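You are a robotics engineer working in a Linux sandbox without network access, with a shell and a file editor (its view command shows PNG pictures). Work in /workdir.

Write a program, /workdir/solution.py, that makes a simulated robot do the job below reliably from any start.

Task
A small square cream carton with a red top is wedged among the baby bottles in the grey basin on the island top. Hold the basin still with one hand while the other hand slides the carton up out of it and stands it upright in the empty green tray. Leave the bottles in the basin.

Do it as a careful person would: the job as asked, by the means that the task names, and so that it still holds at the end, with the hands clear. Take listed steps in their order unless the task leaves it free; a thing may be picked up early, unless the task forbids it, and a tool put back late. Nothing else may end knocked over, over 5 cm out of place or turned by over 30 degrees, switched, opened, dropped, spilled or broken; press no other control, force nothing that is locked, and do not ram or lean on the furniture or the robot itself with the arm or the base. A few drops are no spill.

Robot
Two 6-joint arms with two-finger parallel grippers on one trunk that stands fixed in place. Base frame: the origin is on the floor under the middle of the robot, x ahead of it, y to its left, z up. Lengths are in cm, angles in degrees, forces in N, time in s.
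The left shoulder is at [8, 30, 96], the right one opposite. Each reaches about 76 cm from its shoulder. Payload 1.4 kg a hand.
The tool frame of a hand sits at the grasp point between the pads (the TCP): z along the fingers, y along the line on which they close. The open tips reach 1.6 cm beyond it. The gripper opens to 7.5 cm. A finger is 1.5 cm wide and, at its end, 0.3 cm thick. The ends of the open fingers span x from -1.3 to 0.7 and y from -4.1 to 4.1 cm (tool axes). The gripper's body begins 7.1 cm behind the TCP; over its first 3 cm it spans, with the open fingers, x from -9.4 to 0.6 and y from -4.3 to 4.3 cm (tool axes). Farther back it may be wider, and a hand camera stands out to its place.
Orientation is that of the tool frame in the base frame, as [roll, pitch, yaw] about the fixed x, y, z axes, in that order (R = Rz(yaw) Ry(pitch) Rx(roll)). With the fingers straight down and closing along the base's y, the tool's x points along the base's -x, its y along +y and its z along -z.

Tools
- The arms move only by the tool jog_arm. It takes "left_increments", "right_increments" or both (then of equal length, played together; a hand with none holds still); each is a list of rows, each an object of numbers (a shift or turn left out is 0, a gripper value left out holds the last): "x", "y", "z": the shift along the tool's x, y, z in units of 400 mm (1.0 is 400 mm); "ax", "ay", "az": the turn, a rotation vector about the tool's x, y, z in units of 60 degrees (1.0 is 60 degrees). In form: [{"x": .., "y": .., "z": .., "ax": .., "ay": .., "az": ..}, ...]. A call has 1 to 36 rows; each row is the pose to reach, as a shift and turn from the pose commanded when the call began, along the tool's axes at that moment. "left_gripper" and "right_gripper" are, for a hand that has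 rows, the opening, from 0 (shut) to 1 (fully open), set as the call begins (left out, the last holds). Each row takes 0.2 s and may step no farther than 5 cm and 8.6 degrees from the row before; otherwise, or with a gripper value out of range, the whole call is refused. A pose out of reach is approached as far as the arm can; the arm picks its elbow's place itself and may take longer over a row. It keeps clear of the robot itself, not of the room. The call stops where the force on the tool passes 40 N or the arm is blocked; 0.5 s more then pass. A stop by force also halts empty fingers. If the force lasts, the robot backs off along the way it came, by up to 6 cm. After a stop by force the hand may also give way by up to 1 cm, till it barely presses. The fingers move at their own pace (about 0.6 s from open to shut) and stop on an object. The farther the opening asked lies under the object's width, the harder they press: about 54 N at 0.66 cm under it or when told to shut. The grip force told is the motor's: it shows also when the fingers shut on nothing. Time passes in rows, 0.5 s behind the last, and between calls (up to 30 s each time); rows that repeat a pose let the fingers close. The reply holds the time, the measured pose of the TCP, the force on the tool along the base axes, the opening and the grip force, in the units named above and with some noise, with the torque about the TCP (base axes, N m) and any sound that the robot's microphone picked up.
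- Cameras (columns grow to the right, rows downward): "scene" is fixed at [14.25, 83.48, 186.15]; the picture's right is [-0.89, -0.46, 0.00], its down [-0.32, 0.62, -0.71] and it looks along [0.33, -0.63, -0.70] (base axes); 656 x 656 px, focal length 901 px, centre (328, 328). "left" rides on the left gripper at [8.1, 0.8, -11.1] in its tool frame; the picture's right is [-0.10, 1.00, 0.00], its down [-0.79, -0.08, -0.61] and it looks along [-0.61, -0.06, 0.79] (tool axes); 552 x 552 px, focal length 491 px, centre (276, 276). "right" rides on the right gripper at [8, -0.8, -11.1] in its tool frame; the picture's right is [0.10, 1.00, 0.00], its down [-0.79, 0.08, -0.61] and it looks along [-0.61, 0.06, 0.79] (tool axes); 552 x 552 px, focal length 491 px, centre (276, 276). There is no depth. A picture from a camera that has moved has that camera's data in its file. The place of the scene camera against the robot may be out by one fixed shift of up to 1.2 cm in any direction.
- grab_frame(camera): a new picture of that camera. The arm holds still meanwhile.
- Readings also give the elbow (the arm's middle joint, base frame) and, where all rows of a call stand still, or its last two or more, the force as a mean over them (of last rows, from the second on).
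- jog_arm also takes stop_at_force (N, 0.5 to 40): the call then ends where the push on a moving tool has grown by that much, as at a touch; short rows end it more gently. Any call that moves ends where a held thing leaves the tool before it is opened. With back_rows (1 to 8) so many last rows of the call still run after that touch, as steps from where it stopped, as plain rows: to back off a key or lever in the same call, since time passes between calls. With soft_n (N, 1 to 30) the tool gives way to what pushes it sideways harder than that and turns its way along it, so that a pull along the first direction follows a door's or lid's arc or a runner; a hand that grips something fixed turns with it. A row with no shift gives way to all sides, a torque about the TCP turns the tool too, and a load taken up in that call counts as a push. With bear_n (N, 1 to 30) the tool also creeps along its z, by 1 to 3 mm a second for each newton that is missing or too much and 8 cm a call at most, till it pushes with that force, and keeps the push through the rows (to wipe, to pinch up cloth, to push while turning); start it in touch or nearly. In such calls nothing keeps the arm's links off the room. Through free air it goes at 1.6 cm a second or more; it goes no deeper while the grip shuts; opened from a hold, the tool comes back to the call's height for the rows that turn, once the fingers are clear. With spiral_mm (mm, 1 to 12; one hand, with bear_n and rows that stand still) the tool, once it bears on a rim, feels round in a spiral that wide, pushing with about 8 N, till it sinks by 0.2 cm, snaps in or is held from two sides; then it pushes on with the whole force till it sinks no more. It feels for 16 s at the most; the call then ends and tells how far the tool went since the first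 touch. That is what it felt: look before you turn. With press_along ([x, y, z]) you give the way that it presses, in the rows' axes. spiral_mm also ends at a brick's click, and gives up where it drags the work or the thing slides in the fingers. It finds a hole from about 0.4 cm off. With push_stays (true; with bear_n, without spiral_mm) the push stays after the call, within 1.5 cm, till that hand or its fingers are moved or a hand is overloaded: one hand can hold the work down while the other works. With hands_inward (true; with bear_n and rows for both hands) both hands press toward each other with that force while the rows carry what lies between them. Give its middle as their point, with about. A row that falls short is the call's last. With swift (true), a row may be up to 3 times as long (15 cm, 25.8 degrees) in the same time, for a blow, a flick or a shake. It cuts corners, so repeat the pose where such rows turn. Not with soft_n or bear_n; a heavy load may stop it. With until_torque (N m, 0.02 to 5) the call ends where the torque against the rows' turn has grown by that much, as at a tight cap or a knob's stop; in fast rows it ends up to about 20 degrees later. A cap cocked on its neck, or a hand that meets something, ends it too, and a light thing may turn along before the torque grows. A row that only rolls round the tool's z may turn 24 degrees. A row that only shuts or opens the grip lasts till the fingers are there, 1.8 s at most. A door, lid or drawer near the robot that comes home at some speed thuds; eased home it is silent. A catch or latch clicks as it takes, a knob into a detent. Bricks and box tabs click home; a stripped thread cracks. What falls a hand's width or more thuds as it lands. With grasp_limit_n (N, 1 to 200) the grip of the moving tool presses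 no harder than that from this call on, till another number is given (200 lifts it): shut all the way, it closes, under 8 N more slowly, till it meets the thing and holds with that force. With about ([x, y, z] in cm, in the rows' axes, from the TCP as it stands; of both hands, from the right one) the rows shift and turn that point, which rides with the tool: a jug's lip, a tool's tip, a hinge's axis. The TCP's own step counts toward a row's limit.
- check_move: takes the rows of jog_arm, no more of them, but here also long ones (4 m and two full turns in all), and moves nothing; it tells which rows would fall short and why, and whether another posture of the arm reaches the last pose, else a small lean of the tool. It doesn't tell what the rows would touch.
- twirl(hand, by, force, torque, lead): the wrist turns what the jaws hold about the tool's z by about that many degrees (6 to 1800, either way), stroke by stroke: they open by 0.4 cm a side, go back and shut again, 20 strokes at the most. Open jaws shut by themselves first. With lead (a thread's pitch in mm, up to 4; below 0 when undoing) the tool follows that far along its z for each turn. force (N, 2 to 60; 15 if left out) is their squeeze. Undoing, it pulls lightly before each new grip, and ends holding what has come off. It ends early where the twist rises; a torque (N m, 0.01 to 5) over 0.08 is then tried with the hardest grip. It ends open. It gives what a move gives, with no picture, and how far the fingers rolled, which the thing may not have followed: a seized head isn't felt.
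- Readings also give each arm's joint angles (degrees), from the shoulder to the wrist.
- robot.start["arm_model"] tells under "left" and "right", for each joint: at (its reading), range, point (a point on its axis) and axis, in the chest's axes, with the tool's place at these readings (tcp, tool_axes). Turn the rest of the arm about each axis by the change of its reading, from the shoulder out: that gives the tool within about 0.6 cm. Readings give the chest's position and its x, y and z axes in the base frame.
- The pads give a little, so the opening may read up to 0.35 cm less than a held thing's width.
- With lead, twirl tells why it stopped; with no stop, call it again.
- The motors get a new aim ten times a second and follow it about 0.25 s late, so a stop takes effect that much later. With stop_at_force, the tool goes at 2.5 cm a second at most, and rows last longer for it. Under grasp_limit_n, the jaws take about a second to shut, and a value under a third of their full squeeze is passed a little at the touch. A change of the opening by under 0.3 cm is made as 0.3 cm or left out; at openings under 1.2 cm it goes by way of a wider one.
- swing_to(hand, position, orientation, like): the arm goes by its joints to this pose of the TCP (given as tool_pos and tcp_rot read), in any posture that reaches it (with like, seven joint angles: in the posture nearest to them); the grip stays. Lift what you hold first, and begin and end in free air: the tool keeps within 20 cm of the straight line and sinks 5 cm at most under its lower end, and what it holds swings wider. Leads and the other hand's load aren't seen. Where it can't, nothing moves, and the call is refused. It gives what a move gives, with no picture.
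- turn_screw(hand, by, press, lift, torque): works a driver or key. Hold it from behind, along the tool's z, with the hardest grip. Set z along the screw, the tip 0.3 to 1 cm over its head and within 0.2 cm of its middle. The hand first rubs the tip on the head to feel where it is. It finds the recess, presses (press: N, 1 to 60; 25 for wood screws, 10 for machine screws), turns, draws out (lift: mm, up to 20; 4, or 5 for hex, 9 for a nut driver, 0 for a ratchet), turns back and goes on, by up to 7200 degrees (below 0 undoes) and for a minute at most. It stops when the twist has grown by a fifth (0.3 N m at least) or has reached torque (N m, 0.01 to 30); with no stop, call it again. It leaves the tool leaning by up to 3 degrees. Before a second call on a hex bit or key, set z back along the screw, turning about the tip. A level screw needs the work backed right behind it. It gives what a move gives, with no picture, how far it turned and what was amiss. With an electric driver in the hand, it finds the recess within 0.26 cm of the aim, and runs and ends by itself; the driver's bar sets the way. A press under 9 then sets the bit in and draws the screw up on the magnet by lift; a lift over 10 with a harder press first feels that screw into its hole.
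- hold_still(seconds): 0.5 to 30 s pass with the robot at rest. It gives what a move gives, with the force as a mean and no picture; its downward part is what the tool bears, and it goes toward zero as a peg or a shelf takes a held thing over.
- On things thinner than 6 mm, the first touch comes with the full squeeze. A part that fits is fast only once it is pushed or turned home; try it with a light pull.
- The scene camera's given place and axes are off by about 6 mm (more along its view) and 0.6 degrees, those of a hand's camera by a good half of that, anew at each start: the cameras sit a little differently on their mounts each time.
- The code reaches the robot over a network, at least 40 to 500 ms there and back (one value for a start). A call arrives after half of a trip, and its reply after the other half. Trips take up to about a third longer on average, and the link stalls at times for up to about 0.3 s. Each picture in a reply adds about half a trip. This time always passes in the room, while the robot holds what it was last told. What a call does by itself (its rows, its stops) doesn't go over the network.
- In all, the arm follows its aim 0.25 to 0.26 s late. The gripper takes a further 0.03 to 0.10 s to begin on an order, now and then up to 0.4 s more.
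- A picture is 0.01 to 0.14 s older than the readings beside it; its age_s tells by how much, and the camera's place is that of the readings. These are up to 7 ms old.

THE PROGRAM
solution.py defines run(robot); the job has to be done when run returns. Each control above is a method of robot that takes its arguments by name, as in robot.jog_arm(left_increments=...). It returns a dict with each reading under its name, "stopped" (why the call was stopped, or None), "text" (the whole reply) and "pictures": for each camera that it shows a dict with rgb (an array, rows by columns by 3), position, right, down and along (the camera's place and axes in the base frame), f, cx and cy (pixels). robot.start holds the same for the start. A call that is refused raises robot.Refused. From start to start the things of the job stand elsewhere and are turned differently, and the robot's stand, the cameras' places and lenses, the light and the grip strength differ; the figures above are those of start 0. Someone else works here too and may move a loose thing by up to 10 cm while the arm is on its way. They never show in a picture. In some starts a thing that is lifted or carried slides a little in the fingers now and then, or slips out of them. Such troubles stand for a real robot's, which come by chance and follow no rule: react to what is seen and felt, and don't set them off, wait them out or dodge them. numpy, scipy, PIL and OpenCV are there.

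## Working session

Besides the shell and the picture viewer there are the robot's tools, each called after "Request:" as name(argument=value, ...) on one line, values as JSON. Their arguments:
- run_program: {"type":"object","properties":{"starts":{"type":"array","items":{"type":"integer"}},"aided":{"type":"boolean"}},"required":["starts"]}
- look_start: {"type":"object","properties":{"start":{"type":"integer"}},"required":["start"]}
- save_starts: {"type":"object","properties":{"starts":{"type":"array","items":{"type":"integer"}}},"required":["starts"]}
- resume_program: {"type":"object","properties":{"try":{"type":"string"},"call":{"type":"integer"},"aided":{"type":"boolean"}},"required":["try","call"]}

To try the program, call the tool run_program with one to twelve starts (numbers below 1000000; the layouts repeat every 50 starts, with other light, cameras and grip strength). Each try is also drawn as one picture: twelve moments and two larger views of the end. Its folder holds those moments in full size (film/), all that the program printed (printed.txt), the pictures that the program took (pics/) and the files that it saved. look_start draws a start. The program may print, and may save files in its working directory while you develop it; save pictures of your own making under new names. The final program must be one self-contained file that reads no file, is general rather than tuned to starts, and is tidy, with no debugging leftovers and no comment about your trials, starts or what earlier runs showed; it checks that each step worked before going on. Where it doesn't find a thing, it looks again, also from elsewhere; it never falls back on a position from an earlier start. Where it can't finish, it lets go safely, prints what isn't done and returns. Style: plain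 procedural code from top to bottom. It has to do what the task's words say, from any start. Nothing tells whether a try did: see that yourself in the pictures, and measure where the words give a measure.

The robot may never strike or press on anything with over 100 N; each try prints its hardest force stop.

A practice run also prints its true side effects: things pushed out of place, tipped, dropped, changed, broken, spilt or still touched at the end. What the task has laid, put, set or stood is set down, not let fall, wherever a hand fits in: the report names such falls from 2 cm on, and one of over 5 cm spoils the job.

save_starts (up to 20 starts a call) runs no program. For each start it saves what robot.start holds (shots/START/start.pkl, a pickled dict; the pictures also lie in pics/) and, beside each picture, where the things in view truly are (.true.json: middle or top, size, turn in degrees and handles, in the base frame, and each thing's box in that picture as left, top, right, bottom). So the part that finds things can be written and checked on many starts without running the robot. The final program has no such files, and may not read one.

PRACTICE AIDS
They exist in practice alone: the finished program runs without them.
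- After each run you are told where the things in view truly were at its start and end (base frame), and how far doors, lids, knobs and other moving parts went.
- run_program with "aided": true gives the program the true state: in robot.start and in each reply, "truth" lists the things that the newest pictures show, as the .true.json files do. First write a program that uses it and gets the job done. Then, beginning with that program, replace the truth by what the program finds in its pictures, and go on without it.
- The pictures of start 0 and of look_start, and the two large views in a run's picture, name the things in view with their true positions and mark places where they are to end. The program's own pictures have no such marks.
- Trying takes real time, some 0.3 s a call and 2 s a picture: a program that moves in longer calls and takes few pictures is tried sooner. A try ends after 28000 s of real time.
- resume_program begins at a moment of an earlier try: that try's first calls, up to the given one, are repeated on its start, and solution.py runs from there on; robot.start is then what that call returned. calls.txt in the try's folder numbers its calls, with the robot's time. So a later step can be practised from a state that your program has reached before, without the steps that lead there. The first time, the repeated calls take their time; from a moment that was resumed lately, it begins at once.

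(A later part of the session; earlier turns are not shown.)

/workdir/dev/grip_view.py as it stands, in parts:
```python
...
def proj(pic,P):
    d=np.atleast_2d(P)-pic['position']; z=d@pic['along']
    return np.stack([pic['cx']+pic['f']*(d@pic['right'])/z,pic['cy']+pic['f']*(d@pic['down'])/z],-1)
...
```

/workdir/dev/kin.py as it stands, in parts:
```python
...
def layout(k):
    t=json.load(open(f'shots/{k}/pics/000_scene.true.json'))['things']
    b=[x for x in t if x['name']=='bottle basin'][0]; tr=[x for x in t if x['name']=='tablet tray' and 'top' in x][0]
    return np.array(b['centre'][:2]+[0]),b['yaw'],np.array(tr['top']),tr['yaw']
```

Request:
run_program(starts=[2,4,12,10,0,3], aided=true)

```text
start 2: the program ran to its end; ended at 52 s after 35 calls; force stops 0; side effects: none; picture: runs/004_start2/film.png
truly, at the start (base frame, cm): bottle basin middle [55.5, 11.7, 97.1], turned -135.0 degrees; light cream carton middle [53.0, 2.8, 97.9], turned 135.0 degrees; tablet tray top [63.9, -21.1, 90.9], turned 13.0 degrees; tablet tray middle [63.9, -21.1, 93.0], turned 13.0 degrees; baby bottle middle [57.9, 21.4, 99.4], turned 135.0 degrees; baby bottle middle [52.3, 16.6, 98.8], turned -165.0 degrees; foil box middle [57.3, 23.3, 69.2], turned 135.0 degrees; bottle teat ring middle [57.9, 21.4, 108.8], turned 135.0 degrees; collapsible tub middle [55.5, 11.7, 93.0], turned -135.0 degrees; bottle cover middle [58.1, 13.6, 93.6], turned 135.0 degrees; baby bottle middle [46.7, 8.5, 100.0], turned -105.0 degrees; bottle teat ring middle [53.7, 9.5, 94.0], turned 135.0 degrees; lid middle [53.0, 2.8, 104.4], turned 135.0 degrees; baby bottle middle [64.1, 12.4, 96.8], turned -45.0 degrees; bottle teat ring middle [59.0, 6.4, 94.0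], turned 135.0 degrees
truly, at the end (base frame, cm): bottle basin middle [55.5, 11.7, 97.1], turned -135.0 degrees; light cream carton middle [53.0, 2.8, 97.9], turned 135.0 degrees; tablet tray top [63.9, -21.1, 90.9], turned 13.0 degrees; bottle teat ring middle [57.9, 21.4, 108.8], turned 135.0 degrees; baby bottle middle [52.3, 16.6, 98.8], turned -165.0 degrees; baby bottle middle [57.9, 21.4, 99.4], turned 135.0 degrees; baby bottle middle [46.7, 8.5, 100.0], turned -105.0 degrees; lid middle [53.0, 2.8, 104.4], turned 135.0 degrees; tablet tray middle [63.9, -21.1, 93.0], turned 13.0 degrees; bottle cover middle [58.1, 13.6, 93.6], turned 135.0 degrees; bottle teat ring middle [53.7, 9.5, 94.0], turned 135.0 degrees; collapsible tub middle [55.5, 11.7, 93.0], turned -135.0 degrees; baby bottle middle [64.1, 12.4, 96.8], turned -45.0 degrees
 [ 37.8  41.  100. ] err [ 0.   -0.07 -0.46] [ 0.1  0.8 -0.1] F [2.7, 0.5, -0.9] w 7.5 0.1 None t 1.8 []
left to [ 37.8  41.  120. ] err [-0.24  0.05 -0.1 ] [-0.4  0.3 -0.3] F [0.4, -0.7, -2.3] w 7.5 0.0 None t 4.3 []
right to [ 39.6 -30.1 100. ] err [-0.01 -0.06 -0.62] [0.1 0.9 0. ] F [-1.1, -0.6, -2.5] w 7.5 0.0 None t 6.1 []
right to [ 39.6 -30.1 120. ] err [-0.32  0.09  0.26] [-0.1  0.   0.1] F [-0.7, -0.3, -3.6] w 7.5 0.0 None t 8.6 []
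left to [ 39.2  10.8 120.3] err [-0.02  0.25  0.2 ] [ 0.6 -0.3  0.7] F [-1.4, 1.3, -4.1] w 7.5 0.1 None t 12.1 []
left to [ 39.2  10.8 116.3] err [ 0.2  -0.11  0.19] [-0.4 -1.2 -0.3] F [-3.7, 0.6, -4.1] w 7.5 0.0 None t 13.7 []
left to [ 40.9   9.8 112.3] err [ 0.08 -0.07 -0.2 ] [ 0.7  0.7 -0. ] F [3.3, -2.1, 2.5] w 7.5 0.1 None t 15.9 []
left to [ 45.2   7.3 112.3] err [-0.21  0.05  0.34] [-0.6 -0.8 -0.3] F [-2.5, 1.4, -2.8] w 7.5 0.1 None t 18.3 []
left to [ 39.2  10.8 116.3] err [ 0.44 -0.33 -0.05] [-0.2  0.1 -0. ] F [3.3, -1.4, 3.2] w 7.5 0.0 None t 20.0 []
left to [ 39.6  10.5 121.3] err [-0.29  0.27 -0.16] [0.4 1.1 0.2] F [2.4, -0.5, 2.4] w 7.5 0.1 None t 22.0 []
left to [ 37.5  41.  119.9] err [ 0.23 -0.02 -0.18] [-0.1 -0.3 -0. ] F [-0.1, -0.5, -1.8] w 7.5 0.0 None t 25.6 []
right to [ 39.9  -6.4 120.3] err [-0.06 -0.35 -0.03] [-0.3  0.2 -0.4] F [-2.1, -1.4, -3.1] w 7.5 0.0 None t 28.3 []
right to [ 39.9  -6.4 116.3] err [0.26 0.2  0.39] [ 0.3 -1.3  0.1] F [-5.1, -2.8, -5.6] w 7.5 0.0 None t 30.1 []
right to [ 41.5  -5.2 112.3] err [ 0.05  0.12 -0.4 ] [-0.7  0.9 -0.1] F [2.7, 1.0, 1.9] w 7.5 0.0 None t 32.5 []
right to [ 45.6  -2.4 112.3] err [-0.27  0.04  0.46] [ 0.7 -0.9  0.2] F [-4.7, -2.2, -3.5] w 7.5 0.0 None t 35.2 []
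right to [ 46.4  -1.8 110.3] err [ 0.08  0.27 -0.56] [-0.4  1.2  0.3] F [4.0, 2.6, 2.2] w 7.5 0.0 None t 37.4 []
right to [ 47.8  -3.3 110.3] err [-0.14 -0.27  0.4 ] [ 0.4 -0.8 -0.4] F [-5.5, -1.9, -4.6] w 7.5 0.0 None t 39.2 []
right to [4.550e+01 1.000e-01 1.103e+02] err [ 0.13 -0.22  0.17] [0.1 0.  0.4] F [-5.5, -6.9, -5.3] w 7.5 0.2 None t 41.9 []
right to [ 48.1  -0.6 109.3] err [ 0.04  0.37 -0.64] [-0.5  0.8 -0.3] F [3.3, 3.6, 2.0] w 7.5 0.2 None t 43.7 []
right to [ 39.9  -6.4 116.3] err [-0.02 -0.12 -0.06] [-0.  -0.5  0.2] F [-1.3, -1.1, -3.6] w 7.5 0.0 None t 47.0 []
right to [ 39.9  -6.5 121.2] err [-0.05 -0.07  0.07] [0.2 0.2 0. ] F [0.5, 1.0, 1.5] w 7.5 0.0 None t 49.0 []
right to [ 39.3 -30.  120.3] err [0.09 0.06 0.06] [ 0.1 -0.5 -0. ] F [1.3, 1.0, -0.7] w 7.5 0.0 None t 51.8 []

start 4: the program ran to its end; ended at 57 s after 37 calls; force stops 0; side effects: none; picture: runs/004_start4/film.png
truly, at the start (base frame, cm): bottle basin middle [57.5, 11.7, 97.1], turned 180.0 degrees; light cream carton middle [49.5, 7.2, 97.9], turned 90.0 degrees; tablet tray top [40.9, -22.5, 90.9], turned -151.0 degrees; baby bottle middle [49.0, 15.7, 100.0], turned -150.0 degrees; lid middle [49.5, 7.2, 104.4], turned 90.0 degrees; baby bottle middle [58.7, 17.5, 98.8], turned 150.0 degrees; tablet tray middle [40.9, -22.5, 93.0], turned -151.0 degrees; bottle teat ring middle [54.7, 11.4, 94.0], turned 90.0 degrees; collapsible tub middle [57.5, 11.7, 93.0], turned 180.0 degrees; bottle cover middle [60.7, 11.3, 93.6], turned 90.0 degrees; bottle teat ring middle [56.3, 5.5, 94.0], turned 90.0 degrees; bottle teat ring middle [66.1, 16.9, 108.8], turned 90.0 degrees; baby bottle middle [66.1, 16.9, 99.4], turned 90.0 degrees; baby bottle middle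 [64.1, 6.1, 96.8], turned -90.0 degrees
truly, at the end (base frame, cm): bottle basin middle [57.5, 11.7, 97.1], turned 180.0 degrees; light cream carton middle [49.5, 7.2, 97.9], turned 90.0 degrees; tablet tray top [40.9, -22.5, 90.9], turned -151.0 degrees; baby bottle middle [49.0, 15.7, 100.0], turned -150.0 degrees; lid middle [49.5, 7.2, 104.4], turned 90.0 degrees; baby bottle middle [58.7, 17.5, 98.8], turned 150.0 degrees; tablet tray middle [40.9, -22.5, 93.0], turned -151.0 degrees; bottle teat ring middle [66.1, 16.9, 108.8], turned 90.0 degrees; bottle teat ring middle [54.7, 11.4, 94.0], turned 90.0 degrees; collapsible tub middle [57.5, 11.7, 93.0], turned 180.0 degrees; baby bottle middle [66.1, 16.9, 99.4], turned 90.0 degrees; bottle cover middle [60.7, 11.3, 93.6], turned 90.0 degrees; bottle teat ring middle [56.3, 5.5, 94.0], turned 90.0 degrees
5  30.  120. ] err [-0.04 -0.1  -0.23] [-0.2  0.7 -0.1] F [-0.9, -0.5, -2.8] w 7.51 0.1 None t 2.6 []
right to [ 23.7 -46.4 120. ] err [-0.06  0.17 -0.4 ] [0.8 0.8 0.4] F [0.4, -0.5, -3.8] w 7.51 0.2 None t 5.2 []
left to [ 35.3  14.6 120.3] err [-0.11  0.22 -0.01] [ 0.4 -0.2  0.2] F [-0.6, 0.4, -1.7] w 7.51 0.0 None t 7.6 []
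left to [ 35.3  14.6 116.3] err [ 0.21 -0.08  0.25] [-0.1 -0.8  0. ] F [-1.2, 1.1, -3.2] w 7.51 0.0 None t 9.2 []
left to [ 37.1  13.7 112.3] err [ 0.06 -0.14 -0.13] [ 0.2  0.7 -0.1] F [2.0, -1.2, 1.6] w 7.51 0.0 None t 11.6 []
left to [ 41.5  11.4 112.3] err [-0.26  0.06  0.14] [-0.5 -0.9 -0.1] F [-3.2, 1.4, -3.4] w 7.51 0.0 None t 13.8 []
left to [ 42.4  10.9 110.3] err [ 0.23 -0.05 -0.22] [0.4 1.  0.1] F [2.0, -2.0, 2.3] w 7.51 0.0 None t 15.8 []
left to [ 41.7   9.  110.3] err [-0.11  0.14  0.16] [-0.3 -0.9 -0.4] F [-3.3, 2.4, -3.3] w 7.51 0.1 None t 17.7 []
left to [ 35.3  14.6 116.3] err [ 0.29 -0.23 -0.35] [0.2 0.9 0.8] F [0.9, -0.5, -2.4] w 7.51 0.1 None t 20.3 []
left to [ 35.6  14.4 121. ] err [-0.31  0.21  0.33] [-0.1 -0.3 -0.3] F [1.7, -1.8, 4.2] w 7.51 0.1 None t 22.5 []
left to [ 30.5  29.9 119.8] err [ 0.34 -0.25 -0.18] [ 0.  -0.4 -0.3] F [0.9, -0.7, -1.3] w 7.51 0.2 None t 24.7 []
right to [ 37.3  -3.2 120.3] err [ 0.08 -0.71 -0.08] [-0.8 -0.3 -0.5] F [-2.2, -2.4, -3.8] w 7.51 0.0 None t 29.8 []
right to [ 37.3  -3.2 116.3] err [0.32 0.31 0.19] [ 0.3 -1.   0. ] F [-0.8, -0.1, -2.0] w 7.51 0.0 None t 31.6 []
right to [ 38.9  -1.9 112.3] err [-0.02  0.24 -0.48] [-1.1  1.2 -0. ] F [2.7, 2.4, 3.2] w 7.51 0.1 None t 34.2 []
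right to [ 42.7   1.4 112.3] err [-0.21 -0.06  0.61] [ 1.1 -1.2  0. ] F [-4.9, -2.4, -3.6] w 7.51 0.1 None t 36.9 []
right to [ 43.4   2.  110.3] err [ 0.03  0.09 -0.69] [-0.7  1.1 -0. ] F [2.3, 2.3, 0.2] w 7.51 0.0 None t 39.1 []
right to [ 45.    0.6 110.3] err [-0.08 -0.15  0.68] [ 1.  -0.9 -0.4] F [-4.7, -1.5, -2.9] w 7.51 0.0 None t 41.1 []
right to [ 42.3   3.8 110.3] err [ 0.1  -0.13  0.25] [ 0.  -0.1  0.8] F [0.4, 0.0, 1.0] w 7.51 0.1 None t 44.1 []
right to [ 44.9   3.3 109.3] err [ 0.05  0.29 -0.83] [-1.2  0.9 -0.8] F [3.9, 3.4, 3.1] w 7.51 0.1 None t 46.1 []
right to [ 37.3  -3.2 116.3] err [ 0.19 -0.1  -0.52] [0.1 0.  0.3] F [0.2, 0.6, -2.5] w 7.51 0.1 None t 49.5 []
right to [ 37.5  -3.3 120.8] err [-0.13 -0.21  0.42] [ 0.1 -0.1  0.3] F [1.6, 2.5, 3.1] w 7.51 0.0 None t 51.6 []
right to [ 23.6 -46.2 119.6] err [-0.03 -0.05 -0.09] [ 0.3 -0.6 -0. ] F [0.4, 0.4, -1.4] w 7.51 0.2 None t 56.7 []

start 12: the program ran to its end; ended at 31 s after 15 calls; force stops 0; side effects: none; picture: runs/004_start12/film.png
truly, at the start (base frame, cm): bottle basin middle [57.5, -12.2, 97.1], turned 0.0 degrees; light cream carton middle [65.5, -7.7, 97.9], turned -90.0 degrees; tablet tray top [69.3, 21.8, 90.9], turned -131.0 degrees; snack bags box middle [45.0, 40.0, 73.4], turned -90.0 degrees; wax paper box middle [48.0, 15.0, 75.5], turned -90.0 degrees; bottle teat ring middle [48.9, -17.4, 108.8], turned -90.0 degrees; baby bottle middle [48.9, -17.4, 99.4], turned -90.0 degrees; tablet tray middle [69.3, 21.8, 93.0], turned -131.0 degrees; white storage bin middle [51.5, 40.0, 70.7], turned -90.0 degrees; small basket middle [48.5, 15.5, 69.7], turned -90.0 degrees; baby bottle middle [50.9, -6.6, 96.8], turned 90.0 degrees; baby bottle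 middle [56.3, -18.0, 98.8], turned -30.0 degrees; child lock middle [34.0, 9.5, 63.5], turned to 0.0 degrees (shut 0.0, open 90.0); foil box middle [48.0, -31.0, 69.2], turned -90.0 degrees
truly, at the end (base frame, cm): bottle basin middle [57.5, -12.2, 97.1], turned 0.0 degrees; light cream carton middle [65.5, -7.7, 97.9], turned -90.0 degrees; tablet tray top [69.3, 21.8, 90.9], turned -131.0 degrees; bottle teat ring middle [48.9, -17.4, 108.8], turned -90.0 degrees
truly, parts that move: child lock turns from 0 (shut) to 90 (open) degrees: 0 at the start, 0 to 0 on the way, 0 at the end
left to [ 30.3  30.  120. ] err [-0.03  0.03 -0.37] [0.2 0.9 0. ] F [-1.2, -0.1, -3.8] w 7.51 0.0 None t 2.6 []
right to [ 23.7 -46.2 120. ] err [-0.07  0.   -0.32] [0.  0.6 0.2] F [-0.6, 0.0, 1.6] w 7.51 0.1 None t 5.2 []
left to [ 53.7  -0.2 116.3] err [-0.31  0.1   0.63] [ 0.1 -0.  -0.1] F [-3.1, 2.2, -2.2] w 7.51 0.1 None t 9.2 []
left to [ 53.7  -0.2 112.3] err [ 0.39 -0.18  0.56] [-0.6 -1.4 -0.2] F [0.3, -0.6, 1.2] w 7.51 0.0 None t 11.2 []
left to [ 54.1  -0.4 117.9] err [ 0.25 -0.22 -1.45] [1.  1.6 0.2] F [-3.8, 1.9, -4.8] w 7.51 0.1 None t 12.5 []
left to [ 30.3  30.1 119.6] err [0.08 0.3  0.58] [-0.9 -1.9  0.3] F [1.1, -1.6, 2.4] w 7.51 0.1 None t 16.5 []
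right to [ 52.4 -12.6 116.3] err [-0.04 -0.34  0.45] [-0.1 -0.4 -0.2] F [-0.4, -0.6, 0.7] w 7.51 0.0 None t 20.9 []
right to [ 52.4 -12.6 112.3] err [0.23 0.08 0.31] [ 0.  -0.8  0. ] F [-2.9, -2.0, -3.0] w 7.51 0.0 None t 22.7 []
right to [ 57.5  -8.5 110.3] err [-0.17 -0.02 -0.1 ] [0.  0.3 0.5] F [-5.1, -3.6, -4.1] w 7.51 0.0 None t 24.8 []
right to [ 57.4  -8.5 115.2] err [ 0.33  0.3  -0.69] [-0.1  0.9 -0.6] F [4.9, 2.2, 2.7] w 7.51 0.0 None t 26.5 []
right to [ 23.6 -46.2 119.7] err [ 0.01 -0.27  0.39] [-0.4 -1.2 -0.3] F [0.8, 1.1, -0.1] w 7.51 0.1 None t 31.4 []

start 10: the program ran to its end; ended at 61 s after 34 calls; force stops 0; side effects: none; picture: runs/004_start10/film.png
truly, at the start (base frame, cm): bottle basin middle [42.9, 17.2, 97.1], turned -135.0 degrees; light cream carton middle [40.4, 8.3, 97.9], turned 135.0 degrees; tablet tray top [60.7, -12.0, 90.9], turned -50.0 degrees; tablet tray middle [60.7, -12.0, 93.0], turned -50.0 degrees; baby bottle middle [39.7, 22.1, 98.8], turned -165.0 degrees; baby bottle middle [45.3, 26.9, 99.4], turned 135.0 degrees; bottle teat ring middle [45.3, 26.9, 108.8], turned 135.0 degrees; baby bottle middle [34.1, 14.0, 100.0], turned -105.0 degrees; bottle cover middle [45.5, 19.2, 93.6], turned 135.0 degrees; collapsible tub middle [42.9, 17.2, 93.0], turned -135.0 degrees; bottle teat ring middle [41.2, 15.0, 94.0], turned 135.0 degrees; baby bottle middle [51.5, 17.9, 96.8], turned -45.0 degrees; lid middle [40.4, 8.3, 104.4], turned 135.0 degrees
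truly, at the end (base frame, cm): bottle basin middle [42.9, 17.2, 97.1], turned -135.0 degrees; light cream carton middle [40.4, 8.3, 97.9], turned 135.0 degrees; tablet tray top [60.7, -12.0, 90.9], turned -50.0 degrees; bottle teat ring middle [45.3, 26.9, 108.8], turned 135.0 degrees; baby bottle middle [39.7, 22.1, 98.8], turned -165.0 degrees; baby bottle middle [45.3, 26.9, 99.4], turned 135.0 degrees; baby bottle middle [34.1, 14.0, 100.0], turned -105.0 degrees; tablet tray middle [60.7, -12.0, 93.0], turned -50.0 degrees; lid middle [40.4, 8.3, 104.4], turned 135.0 degrees; bottle cover middle [45.5, 19.2, 93.6], turned 135.0 degrees; bottle teat ring middle [41.2, 15.0, 94.0], turned 135.0 degrees; collapsible tub middle [42.9, 17.2, 93.0], turned -135.0 degrees; baby bottle middle [51.5, 17.9, 96.8], turned -45.0 degrees
left to [ 23.8  46.1 120. ] err [-0.12 -0.07 -0.44] [-0.4  1.1 -0.2] F [0.7, -2.1, -2.9] w 7.5 0.0 None t 2.7 []
right to [ 39.8 -30.  100. ] err [-0.06  0.02 -0.51] [-0.1  0.9  0.2] F [0.0, 0.6, -1.4] w 7.5 0.2 None t 4.7 []
right to [ 39.7 -30.  120. ] err [-0.15  0.06  0.11] [0.2 0.2 0. ] F [-1.8, 0.0, -4.2] w 7.5 0.2 None t 7.5 []
left to [ 26.9  16.8 120.3] err [0.14 0.28 0.17] [ 0.5 -0.7  0.3] F [1.2, 0.7, 2.7] w 7.5 0.0 None t 12.8 []
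left to [ 26.9  16.8 116.3] err [ 0.01 -0.11  0.09] [-0.1 -0.4 -0.1] F [0.6, 2.3, -4.1] w 7.5 0.2 None t 14.4 []
left to [ 28.6  15.8 112.3] err [-0.05 -0.17  0.03] [-0.1  0.4 -0.1] F [0.3, -0.9, 2.5] w 7.5 0.1 None t 17.1 []
left to [ 32.8  13.1 112.3] err [-0.05  0.06 -0.13] [-0.3 -0.4 -0.1] F [-1.8, -0.3, -4.0] w 7.5 0.1 None t 19.6 []
left to [ 26.9  16.8 116.3] err [ 0.21 -0.17 -0.11] [0.3 0.4 0.1] F [1.3, 1.0, -2.4] w 7.5 0.1 None t 21.9 []
left to [ 27.1  16.7 121.2] err [-0.3  0.2  0.2] [ 0.1 -0.1  0. ] F [0.8, 0.8, 2.0] w 7.5 0.1 None t 24.1 []
left to [ 23.7  46.1 119.6] err [ 0.37 -0.08 -0.09] [ 0.1 -0.2 -0.2] F [0.6, 0.0, -0.8] w 7.5 0.0 None t 29.0 []
right to [ 29.7  -3.6 120.3] err [-0.06 -0.2   0.24] [-0.1 -0.4 -0.4] F [0.7, -0.9, 0.7] w 7.5 0.1 None t 32.4 []
right to [ 29.7  -3.6 116.3] err [ 0.13  0.11 -0.16] [ 0.1 -0.6  0.1] F [-4.1, -3.6, -6.3] w 7.5 0.0 None t 34.2 []
right to [ 31.   -2.1 112.3] err [ 0.05 -0.   -0.08] [-0.5  0.7 -0. ] F [1.9, 2.0, 2.1] w 7.5 0.0 None t 37.1 []
right to [ 34.4   1.6 112.3] err [-0.18 -0.11  0.28] [ 0.7 -0.6  0.1] F [-3.5, -3.1, -4.7] w 7.5 0.1 None t 40.0 []
right to [ 35.1   2.3 110.3] err [ 0.14  0.13 -0.46] [-0.9  0.8  0. ] F [4.5, 4.8, 3.7] w 7.5 0.1 None t 42.6 []
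right to [ 36.8   1.2 110.3] err [-0.16 -0.09  0.47] [ 0.8 -0.9 -0.3] F [0.2, 1.3, 0.9] w 7.5 0.1 None t 45.1 []
right to [ 33.7   3.9 110.3] err [ 0.12 -0.21 -0.03] [0.1 0.2 0.6] F [-0.4, -2.0, -1.6] w 7.5 0.2 None t 48.6 []
right to [ 36.4   3.8 109.3] err [-0.15  0.32 -0.35] [-0.7  0.6 -0.7] F [2.3, 3.3, 2.1] w 7.5 0.0 None t 51.1 []
right to [ 29.7  -3.6 116.3] err [ 0.32  0.08 -0.28] [ 0.1 -0.4  0.2] F [0.8, 1.4, -0.4] w 7.5 0.0 None t 54.9 []
right to [ 30.   -3.5 121. ] err [-0.23 -0.31  0.3 ] [-0.1  0.2 -0.1] F [1.0, 1.3, 0.7] w 7.5 0.0 None t 57.4 []
right to [ 39.6 -29.9 120.1] err [0.16 0.16 0.02] [-0.  -0.8  0.3] F [-3.0, 1.4, -5.9] w 7.5 0.0 None t 60.8 []

start 0: the program ran to its end; ended at 46 s after 26 calls; force stops 0; side effects: none; picture: runs/004_start0/film.png
truly, at the start (base frame, cm): bottle basin middle [72.5, 24.5, 97.1], turned 180.0 degrees; light cream carton middle [64.5, 20.0, 97.9], turned 90.0 degrees; tablet tray top [57.1, -12.0, 90.9], turned -49.0 degrees; tablet tray middle [57.1, -12.0, 93.0], turned -49.0 degrees; baby bottle middle [64.0, 28.5, 100.0], turned -150.0 degrees; bottle teat ring middle [69.7, 24.2, 94.0], turned 90.0 degrees; lid middle [64.5, 20.0, 104.4], turned 90.0 degrees; collapsible tub middle [72.5, 24.5, 93.0], turned 180.0 degrees; bottle teat ring middle [71.3, 18.3, 94.0], turned 90.0 degrees; baby bottle middle [73.7, 30.3, 98.8], turned 150.0 degrees; bottle cover middle [75.7, 24.1, 93.6], turned 90.0 degrees; baby bottle middle [79.1, 18.9, 96.8], turned -90.0 degrees; baby bottle middle [81.1, 29.7, 99.4], turned 90.0 degrees
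truly, at the end (base frame, cm): bottle basin middle [72.5, 24.5, 97.1], turned 180.0 degrees; light cream carton middle [64.5, 20.0, 97.9], turned 90.0 degrees; lid middle [64.5, 20.0, 104.4], turned 90.0 degrees; baby bottle middle [64.0, 28.5, 100.0], turned -150.0 degrees; tablet tray middle [57.1, -12.0, 93.0], turned -49.0 degrees; baby bottle middle [73.7, 30.3, 98.8], turned 150.0 degrees; bottle teat ring middle [69.7, 24.2, 94.0], turned 90.0 degrees; bottle teat ring middle [81.1, 29.7, 108.8], turned 90.0 degrees; bottle teat ring middle [71.3, 18.3, 94.0], turned 90.0 degrees; collapsible tub middle [72.5, 24.5, 93.0], turned 180.0 degrees
left to [ 39.7  30.3 100. ] err [ 0.01 -0.01 -0.46] [0.1 0.7 0.2] F [0.4, 0.8, -1.9] w 7.49 0.1 None t 1.9 []
left to [ 39.7  30.3 120. ] err [-0.24  0.05 -0.23] [-0.1  0.7 -0.1] F [-0.1, -0.7, -2.9] w 7.49 0.1 None t 4.6 []
right to [ 39.9 -30.3 100. ] err [-0.02  0.01 -0.43] [-0.2  0.9 -0. ] F [5.9, -1.3, 0.4] w 7.49 0.1 None t 6.5 []
right to [ 39.9 -30.3 120. ] err [-0.39 -0.11 -0.06] [ 0.1  0.4 -0. ] F [-1.3, 0.7, -4.4] w 7.49 0.1 None t 9.3 []
left to [ 48.7  22.7 120.3] err [-0.15 -0.05  0.68] [ 0.2 -0.9  0.1] F [-4.6, 1.6, -5.9] w 7.49 0.1 None t 11.6 []
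left to [ 48.7  22.7 116.3] err [0.02 0.04 0.28] [-0.4 -1.  -0.2] F [-3.8, -0.5, -5.0] w 7.49 0.0 None t 13.5 []
left to [ 50.7  22.4 112.3] err [ 0.22  0.03 -0.45] [0.2 1.5 0. ] F [3.8, -0.3, 3.0] w 7.49 0.0 None t 16.4 []
left to [ 55.6  21.5 112.3] err [-0.16  0.12  0.65] [ 0.  -1.4  0.2] F [-3.0, 0.1, -2.3] w 7.49 0.0 None t 19.6 []
left to [ 56.6  21.3 110.3] err [ 0.14 -0.09 -0.74] [0.2 1.4 0. ] F [4.6, -0.7, 2.3] w 7.49 0.0 None t 22.5 []
left to [ 56.5  19.3 110.3] err [-0.22  0.06  0.8 ] [-0.2 -1.5 -0.6] F [-3.4, 2.9, -3.2] w 7.49 0.0 None t 24.8 []
left to [ 57.2  23.3 110.3] err [-0.16 -0.24  0.01] [-0.1  0.   0.5] F [-0.7, -1.1, 0.7] w 7.49 0.0 None t 27.9 []
left to [ 58.6  21.  109.3] err [ 0.31  0.32 -0.79] [ 0.1  1.2 -0.4] F [4.8, -0.3, 2.7] w 7.49 0.0 None t 30.4 []
left to [ 48.7  22.7 116.3] err [ 0.2  -0.07 -0.23] [-0.  -0.2  0.4] F [0.5, -0.4, -3.2] w 7.49 0.1 None t 34.0 []
left to [ 48.9  22.6 121.1] err [-0.43 -0.1   0.27] [0.1 0.4 0.1] F [4.4, 0.5, 4.2] w 7.49 0.0 None t 36.7 []
left to [ 39.5  30.3 119.8] err [ 0.34 -0.02  0.27] [-0.2 -1.2 -0.2] F [2.2, -1.0, 4.2] w 7.49 0.0 None t 38.6 []
right to [ 39.5 -30.4 125.1] err [0.   0.09 0.33] [-0.2 -0.7 -0.2] F [-1.2, 3.4, -4.7] w 7.49 0.0 None t 42.4 []
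right to [ 39.5 -30.4 119.9] err [ 0.01  0.04 -0.18] [0.4 0.4 0.4] F [1.7, -0.6, 4.0] w 7.49 0.1 None t 46.1 []

start 3: the program ran to its end; ended at 50 s after 30 calls; force stops 0; side effects: none; picture: runs/004_start3/film.png
truly, at the start (base frame, cm): bottle basin middle [51.8, -12.0, 97.1], turned 0.0 degrees; light cream carton middle [59.8, -7.5, 97.9], turned -90.0 degrees; tablet tray top [62.0, 16.4, 90.9], turned 2.0 degrees; baby bottle middle [43.2, -17.2, 99.4], turned -90.0 degrees; baby bottle middle [50.6, -17.8, 98.8], turned -30.0 degrees; bottle teat ring middle [43.2, -17.2, 108.8], turned -90.0 degrees; bottle cover middle [48.6, -11.6, 93.6], turned -90.0 degrees; collapsible tub middle [51.8, -12.0, 93.0], turned 0.0 degrees; bottle teat ring middle [54.6, -11.7, 94.0], turned -90.0 degrees; baby bottle middle [60.3, -16.0, 100.0], turned 30.0 degrees; baby bottle middle [45.2, -6.4, 96.8], turned 90.0 degrees; foil box middle [48.0, -11.0, 69.2], turned -90.0 degrees; wax paper box middle [48.0, 35.0, 75.5], turned -90.0 degrees; snack bags box middle [45.0, 60.0, 73.4], turned -90.0 degrees; lid middle [59.8, -7.5, 104.4], turned -90.0 degrees; small basket middle [48.5, 35.5, 69.7], turned -90.0 degrees
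truly, at the end (base frame, cm): bottle basin middle [51.8, -12.0, 97.1], turned 0.0 degrees; light cream carton middle [59.8, -7.5, 97.9], turned -90.0 degrees; tablet tray top [62.0, 16.4, 90.9], turned 2.0 degrees; bottle teat ring middle [43.2, -17.2, 108.8], turned -90.0 degrees; baby bottle middle [43.2, -17.2, 99.4], turned -90.0 degrees; baby bottle middle [50.6, -17.8, 98.8], turned -30.0 degrees; baby bottle middle [60.3, -16.0, 100.0], turned 30.0 degrees; bottle cover middle [48.6, -11.6, 93.6], turned -90.0 degrees; baby bottle middle [45.2, -6.4, 96.8], turned 90.0 degrees; collapsible tub middle [51.8, -12.0, 93.0], turned 0.0 degrees; lid middle [59.8, -7.5, 104.4], turned -90.0 degrees; bottle teat ring middle [54.6, -11.7, 94.0], turned -90.0 degrees
left to [ 23.9  46.1 120. ] err [ 0.07 -0.03 -0.49] [-0.8  0.9 -0.3] F [1.5, -0.9, -2.3] w 7.49 0.0 None t 2.8 []
right to [ 37.9 -40.7 100. ] err [-0.02  0.28 -0.47] [-0.   0.9  0.1] F [1.1, -0.1, -2.0] w 7.49 0.0 None t 4.5 []
right to [ 37.9 -40.7 120. ] err [-0.32 -0.15 -0.06] [0.1 0.4 0.4] F [0.0, 1.1, -2.6] w 7.49 0.0 None t 7.1 []
left to [ 48.3   0.5 116.3] err [-0.17  0.51  0.67] [ 0.7 -0.5  0.5] F [-2.5, 2.7, -1.1] w 7.49 0.1 None t 12.2 []
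left to [ 48.3   0.5 112.3] err [ 0.28 -0.2  -0.13] [-0.2 -0.8 -0.3] F [-7.9, 6.4, -6.9] w 7.49 0.1 None t 14.1 []
left to [ 53.2  -2.9 110.3] err [ 0.   -0.03  0.15] [-0.3 -0.1 -0.1] F [-4.2, 3.6, -3.4] w 7.49 0.1 None t 16.2 []
left to [ 52.3  -4.8 110.3] err [-0.09 -0.06 -0.08] [ 0.3  0.1 -0.3] F [-4.5, 5.5, -3.8] w 7.49 0.1 None t 18.0 []
left to [ 54.6  -1.4 110.3] err [-0.04 -0.18 -0.19] [0.  0.5 0.6] F [-6.3, 2.9, -3.6] w 7.49 0.0 None t 20.6 []
left to [ 54.9  -4.1 109.3] err [ 0.32  0.17 -0.99] [ 0.8  0.9 -0.6] F [6.2, -4.4, 2.6] w 7.49 0.1 None t 22.7 []
left to [ 55.2  -3.9 113.3] err [-0.01  0.04  0.22] [-0.1 -0.5  0.2] F [-6.7, 4.5, -5.6] w 7.49 0.1 None t 24.1 []
left to [ 24.   46.1 119.5] err [-0.23  0.06  0.36] [-0.2 -0.8  0.1] F [2.5, -1.4, 2.9] w 7.49 0.1 None t 29.7 []
right to [ 45.  -13.7 120.3] err [-0.08 -0.43  0.2 ] [-0.5 -0.3 -0.3] F [-2.3, -2.5, -4.1] w 7.49 0.0 None t 32.9 []
right to [ 45.  -13.7 116.3] err [0.4  0.24 0.39] [ 0.3 -1.2  0.1] F [-3.4, -2.6, -3.4] w 7.49 0.1 None t 34.6 []
right to [ 46.9 -12.9 112.3] err [-0.13  0.13 -0.42] [-0.5  1.1  0. ] F [5.9, 2.4, 4.6] w 7.49 0.1 None t 37.1 []
right to [ 51.5 -11.  112.3] err [-0.16  0.15  0.52] [ 0.6 -1.2  0.1] F [-5.1, -1.4, -4.5] w 7.49 0.1 None t 39.9 []
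right to [ 51.9  -8.6 110.3] err [ 0.24 -0.19 -0.85] [-0.6  1.6  0.2] F [5.2, 3.0, 2.6] w 7.49 0.1 None t 42.0 []
right to [ 45.  -13.7 116.3] err [-0.12  0.1   0.12] [ 0.5 -0.7 -0.5] F [3.3, 3.1, 3.2] w 7.49 0.1 None t 44.2 []
right to [ 44.9 -13.6 121.4] err [-0.15 -0.09  0.09] [-0.1  0.2  0.1] F [-2.2, -0.9, -4.2] w 7.49 0.0 None t 46.3 []
right to [ 37.6 -40.8 119.9] err [ 0.13 -0.16  0.16] [ 0.  -0.8 -0.1] F [-0.7, 1.1, -2.6] w 7.49 0.1 None t 49.5 []
```

```bash
cd /workdir; cat > dev/ov.py <<'E'
import pickle,sys,numpy as np,cv2
sys.path.insert(0,'dev')
from kin import *
def proj(pic,P):
    d=np.atleast_2d(P)-pic['position']; z=d@pic['along']
    z=np.where(z<.5,np.nan,z)
    return np.stack([pic['cx']+pic['f']*(d@pic['right'])/z,pic['cy']+pic['f']*(d@pic['down'])/z],-1)
def rr(a,b,r,z,n=8):
    P=[]
    for k,(sx,sy) in enumerate([(1,1),(-1,1),(-1,-1),(1,-1)]):
        for t in np.linspace(k*90,k*90+90,n): P.append((sx*(a-r)+r*np.cos(np.radians(t)),sy*(b-r)+r*np.sin(np.radians(t)),z))
    P=np.array(P+P[:1]); return np.concatenate([np.linspace(P[i],P[i+1],int(np.linalg.norm(P[i]-P[i+1])*2)+2) for i in range(len(P)-1)])
def dots(im,uv,c):
    for u,v in uv:
        if np.isfinite(u) and abs(u)<2000 and abs(v)<2000: cv2.circle(im,(int(round(u-.5)),int(round(v-.5))),1,c,-1)
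def grid(outs,n,name):
    while len(outs)%n: outs.append(outs[0]*0)
    cv2.imwrite(name,np.vstack([np.hstack(outs[i:i+n]) for i in range(0,len(outs),n)])[...,::-1])
if __name__=='__main__':
    outs=[]
    for k,idx in [(2,[1,2,3,4]),(2,[6,9,10,13]),(12,[1,2,3]),(3,[4])]:
        L=pickle.load(open(f'runs/004_start{k}/log.pkl','rb')); b,yaw,_,_=layout(k); Rb=Rot.from_euler('z',yaw,degrees=True).as_matrix()
        for i in idx:
            e=L[i]; im=e['pic']['rgb'].copy()
            dots(im,proj(e['pic'],rr(15,12.5,4.5,103.4)@Rb.T+b),(0,255,255))
            dots(im,proj(e['pic'],(rr(2.85,2.85,.1,103.3)+[8,4.5,0])@Rb.T+b),(0,255,0))
            dots(im,proj(e['pic'],(rr(1.35,1.35,1.35,104.9)+[8,4.5,0])@Rb.T+b),(0,0,255))
            cv2.putText(im,f"{k} {i} {e['cam']} {e['tag']}",(5,540),0,.6,(255,255,255),1); outs.append(cv2.resize(im,(480,480),interpolation=cv2.INTER_AREA))
    grid(outs,4,'view/h.png')
E
python3 dev/ov.py
```

```text
Traceback (most recent call last):
  File "/workdir/dev/ov.py", line 24, in <module>
    e=L[i]; im=e['pic']['rgb'].copy()
      ~^^^
IndexError: list index out of range
```

View /workdir/view/h.png

```text
The path /workdir/view/h.png does not exist. Please provide a valid path.
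```

```bash
cd /workdir; sed -i 's/(2,\[6,9,10,13\])/(2,[6,8,9,11])/' dev/ov.py; python3 dev/ov.py
```

```text
(no output)
```

View /workdir/view/h.png

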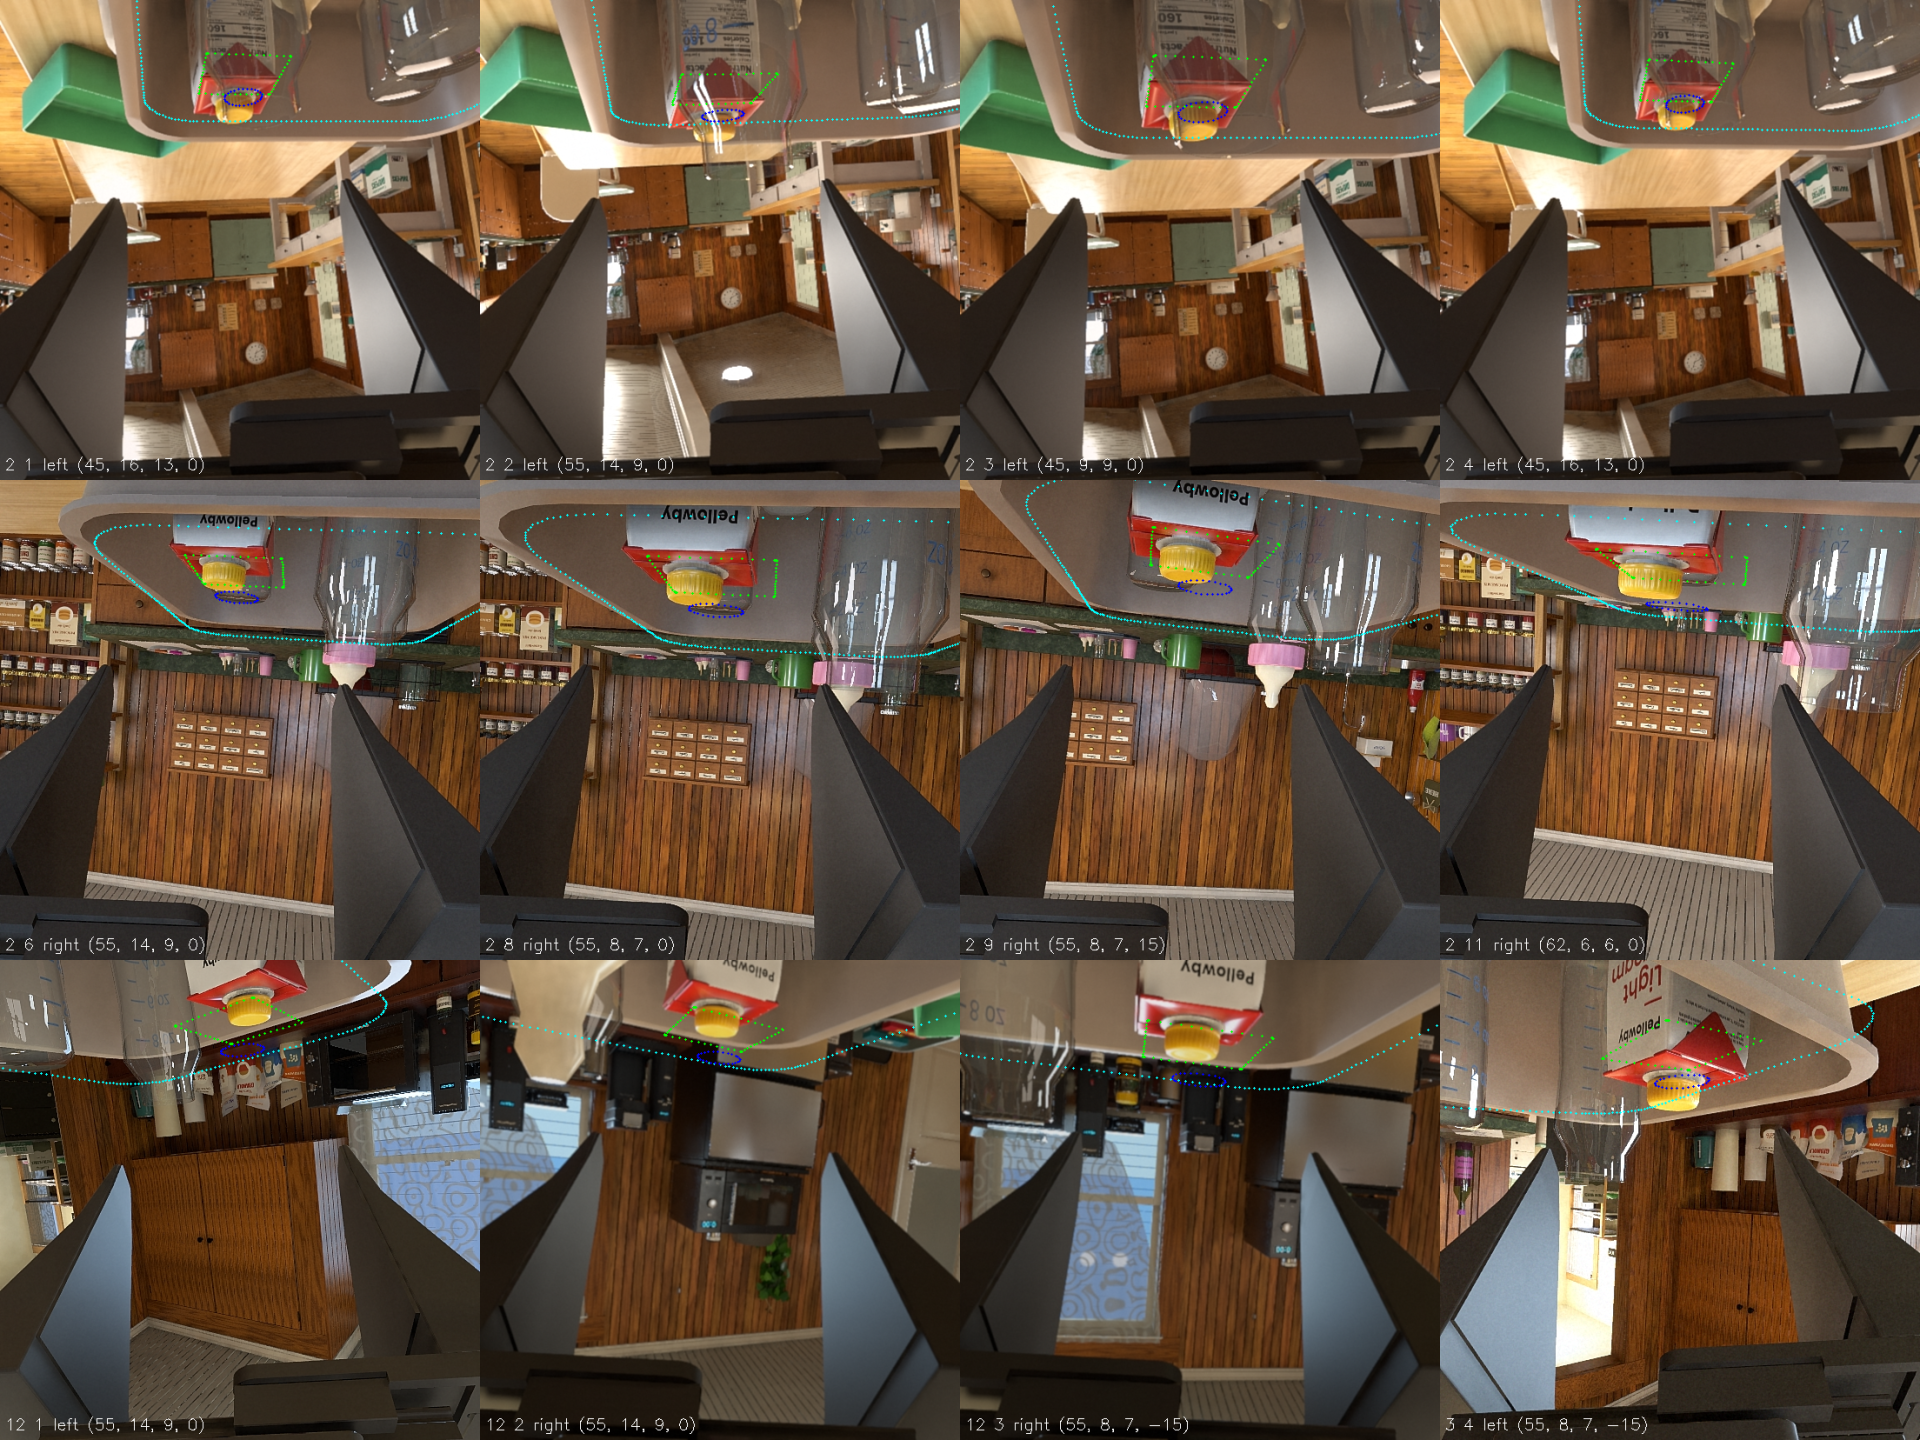

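```bash
cd /workdir; cat > dev/z.py <<'E'
import sys; sys.path.insert(0,'dev')
from ov import *
outs=[]
for k,i in [(2,8),(3,4),(10,1),(4,9),(10,7),(0,1)]:
    e=pickle.load(open(f'runs/004_start{k}/log.pkl','rb'))[i]
    outs.append(cv2.resize(e['pic']['rgb'][:260][::-1,::-1],None,fx=1.75,fy=1.75,interpolation=cv2.INTER_CUBIC))
grid(outs,2,'view/h.png')
E
python3 dev/z.py
```

```text
(no output)
```

View /workdir/view/h.png

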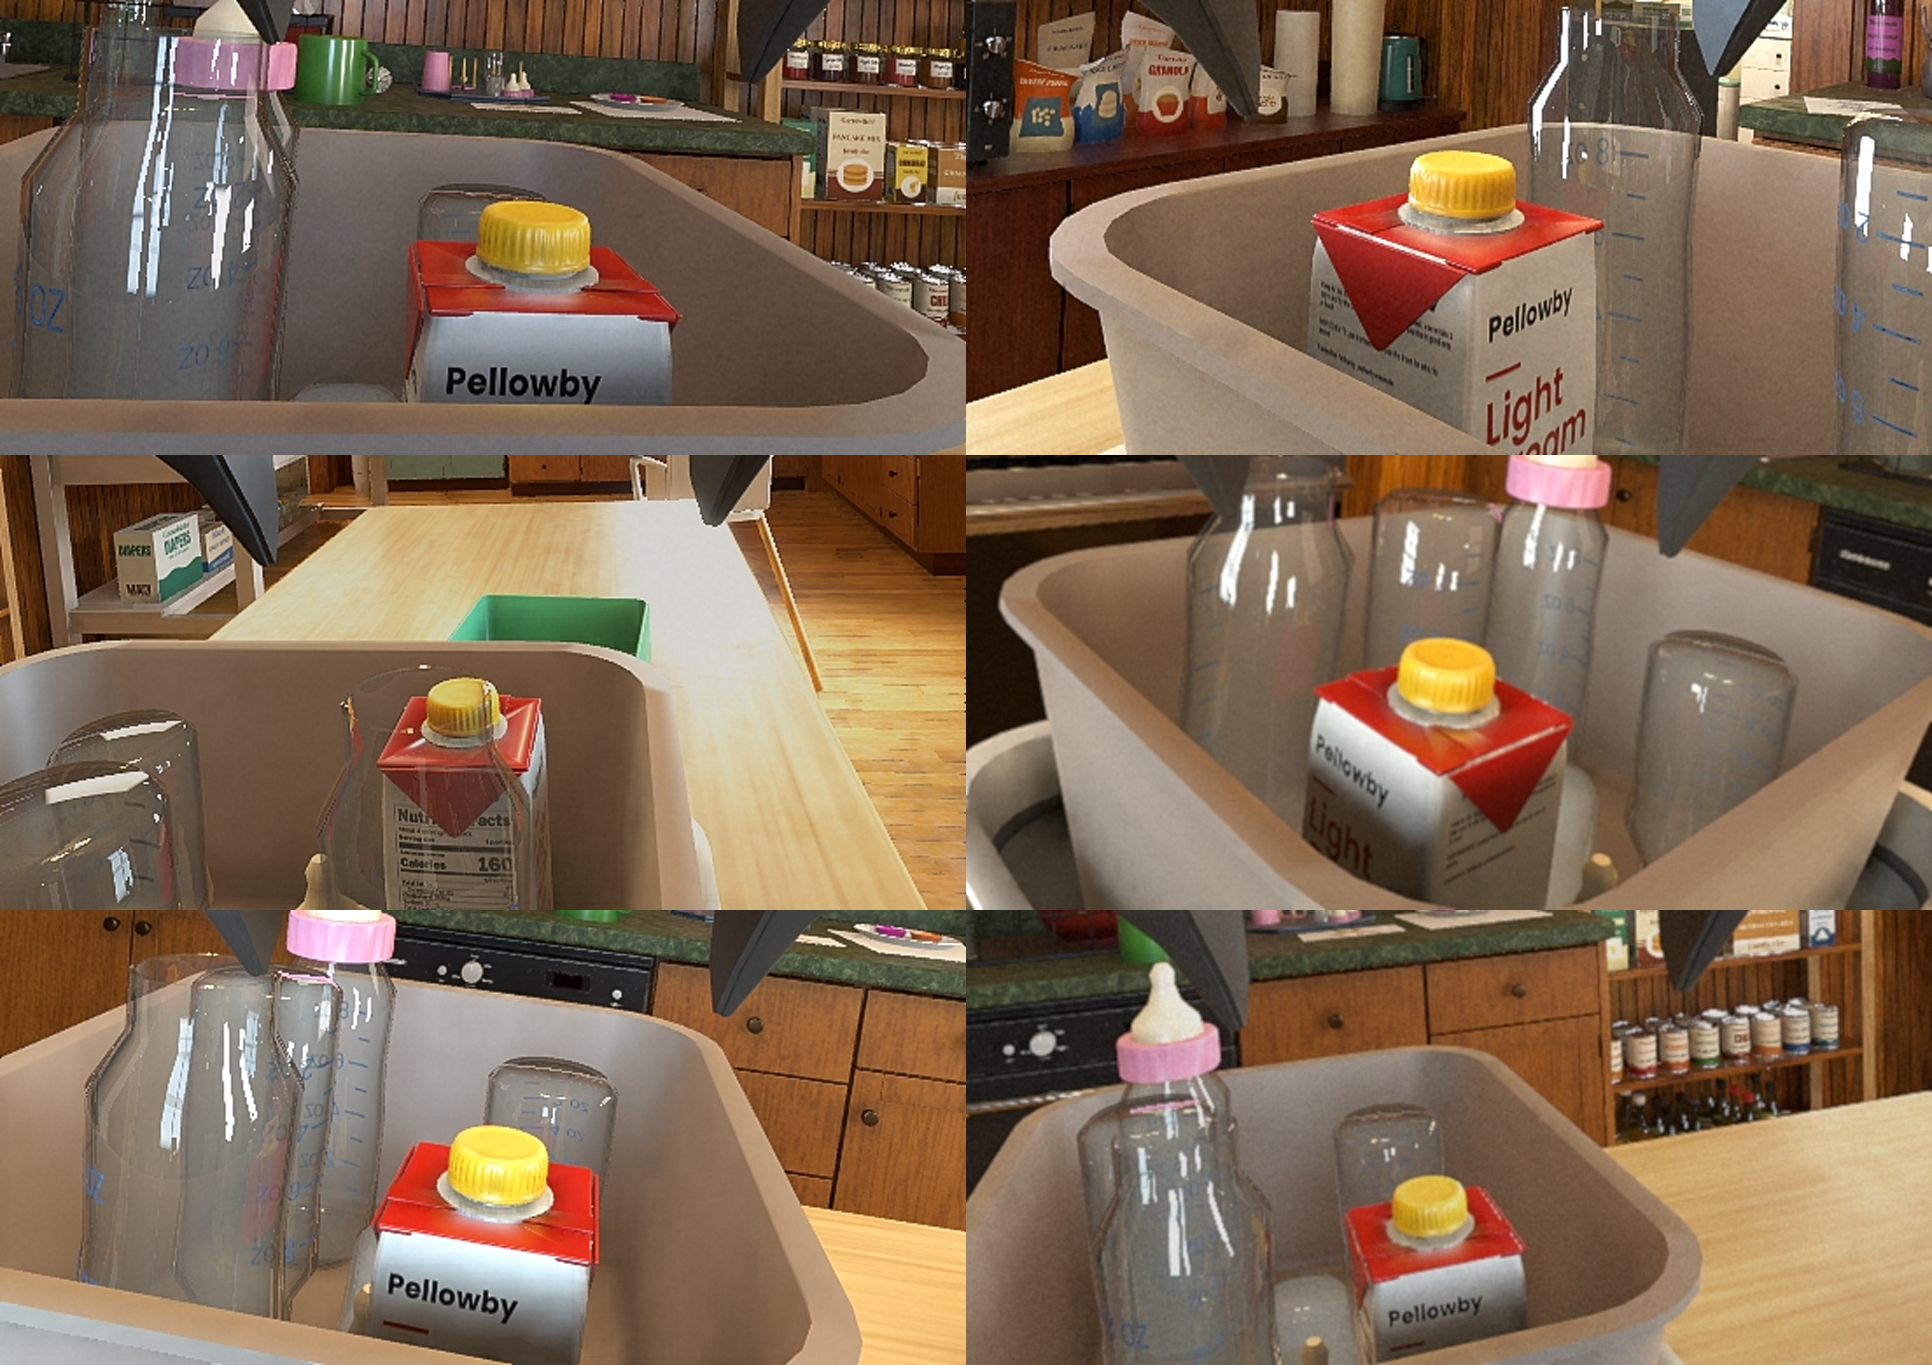

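```bash
cd /workdir; cat > dev/col.py <<'E'
import sys,glob; sys.path.insert(0,'dev')
from ov import *
def chans(rgb):
    f=cv2.GaussianBlur(rgb.astype(np.float32),(0,0),.7); r,g,b=f[...,0],f[...,1],f[...,2]
    yellow=(np.minimum(r,g)-b)/(r+20)
    red=(r-np.maximum(g,b))/(r+20)
    pink=(np.minimum(r,b)-g)/(r+20)
    green=(g-r)/(g+20)
    return yellow,red,pink,green
outs=[]
ims=[pickle.load(open(f'runs/004_start{k}/log.pkl','rb'))[i]['pic']['rgb'][:276] for k,i in [(2,8),(3,4),(10,1),(4,9),(12,3)]]
for k in (14,31,32):
    p=pickle.load(open(f'shots/{k}/start.pkl','rb'))['pictures']['scene']; b=layout(k)[0]+[0,0,100]; u,v=proj(p,b)[0]
    ims.append(cv2.getRectSubPix(p['rgb'],(552,276),(float(u),float(v))))
for im in ims:
    y,r,p,g=chans(im); t=lambda a:cv2.applyColorMap(np.clip(a*255/.8,0,255).astype(np.uint8),cv2.COLORMAP_TURBO)[...,::-1]
    outs+=[cv2.resize(x,(440,220),interpolation=cv2.INTER_AREA) for x in (im,t(y),t(r),t(np.maximum(p*3,g)))]
grid(outs,4,'view/h.png')
E
python3 dev/col.py
```

```text
(no output)
```

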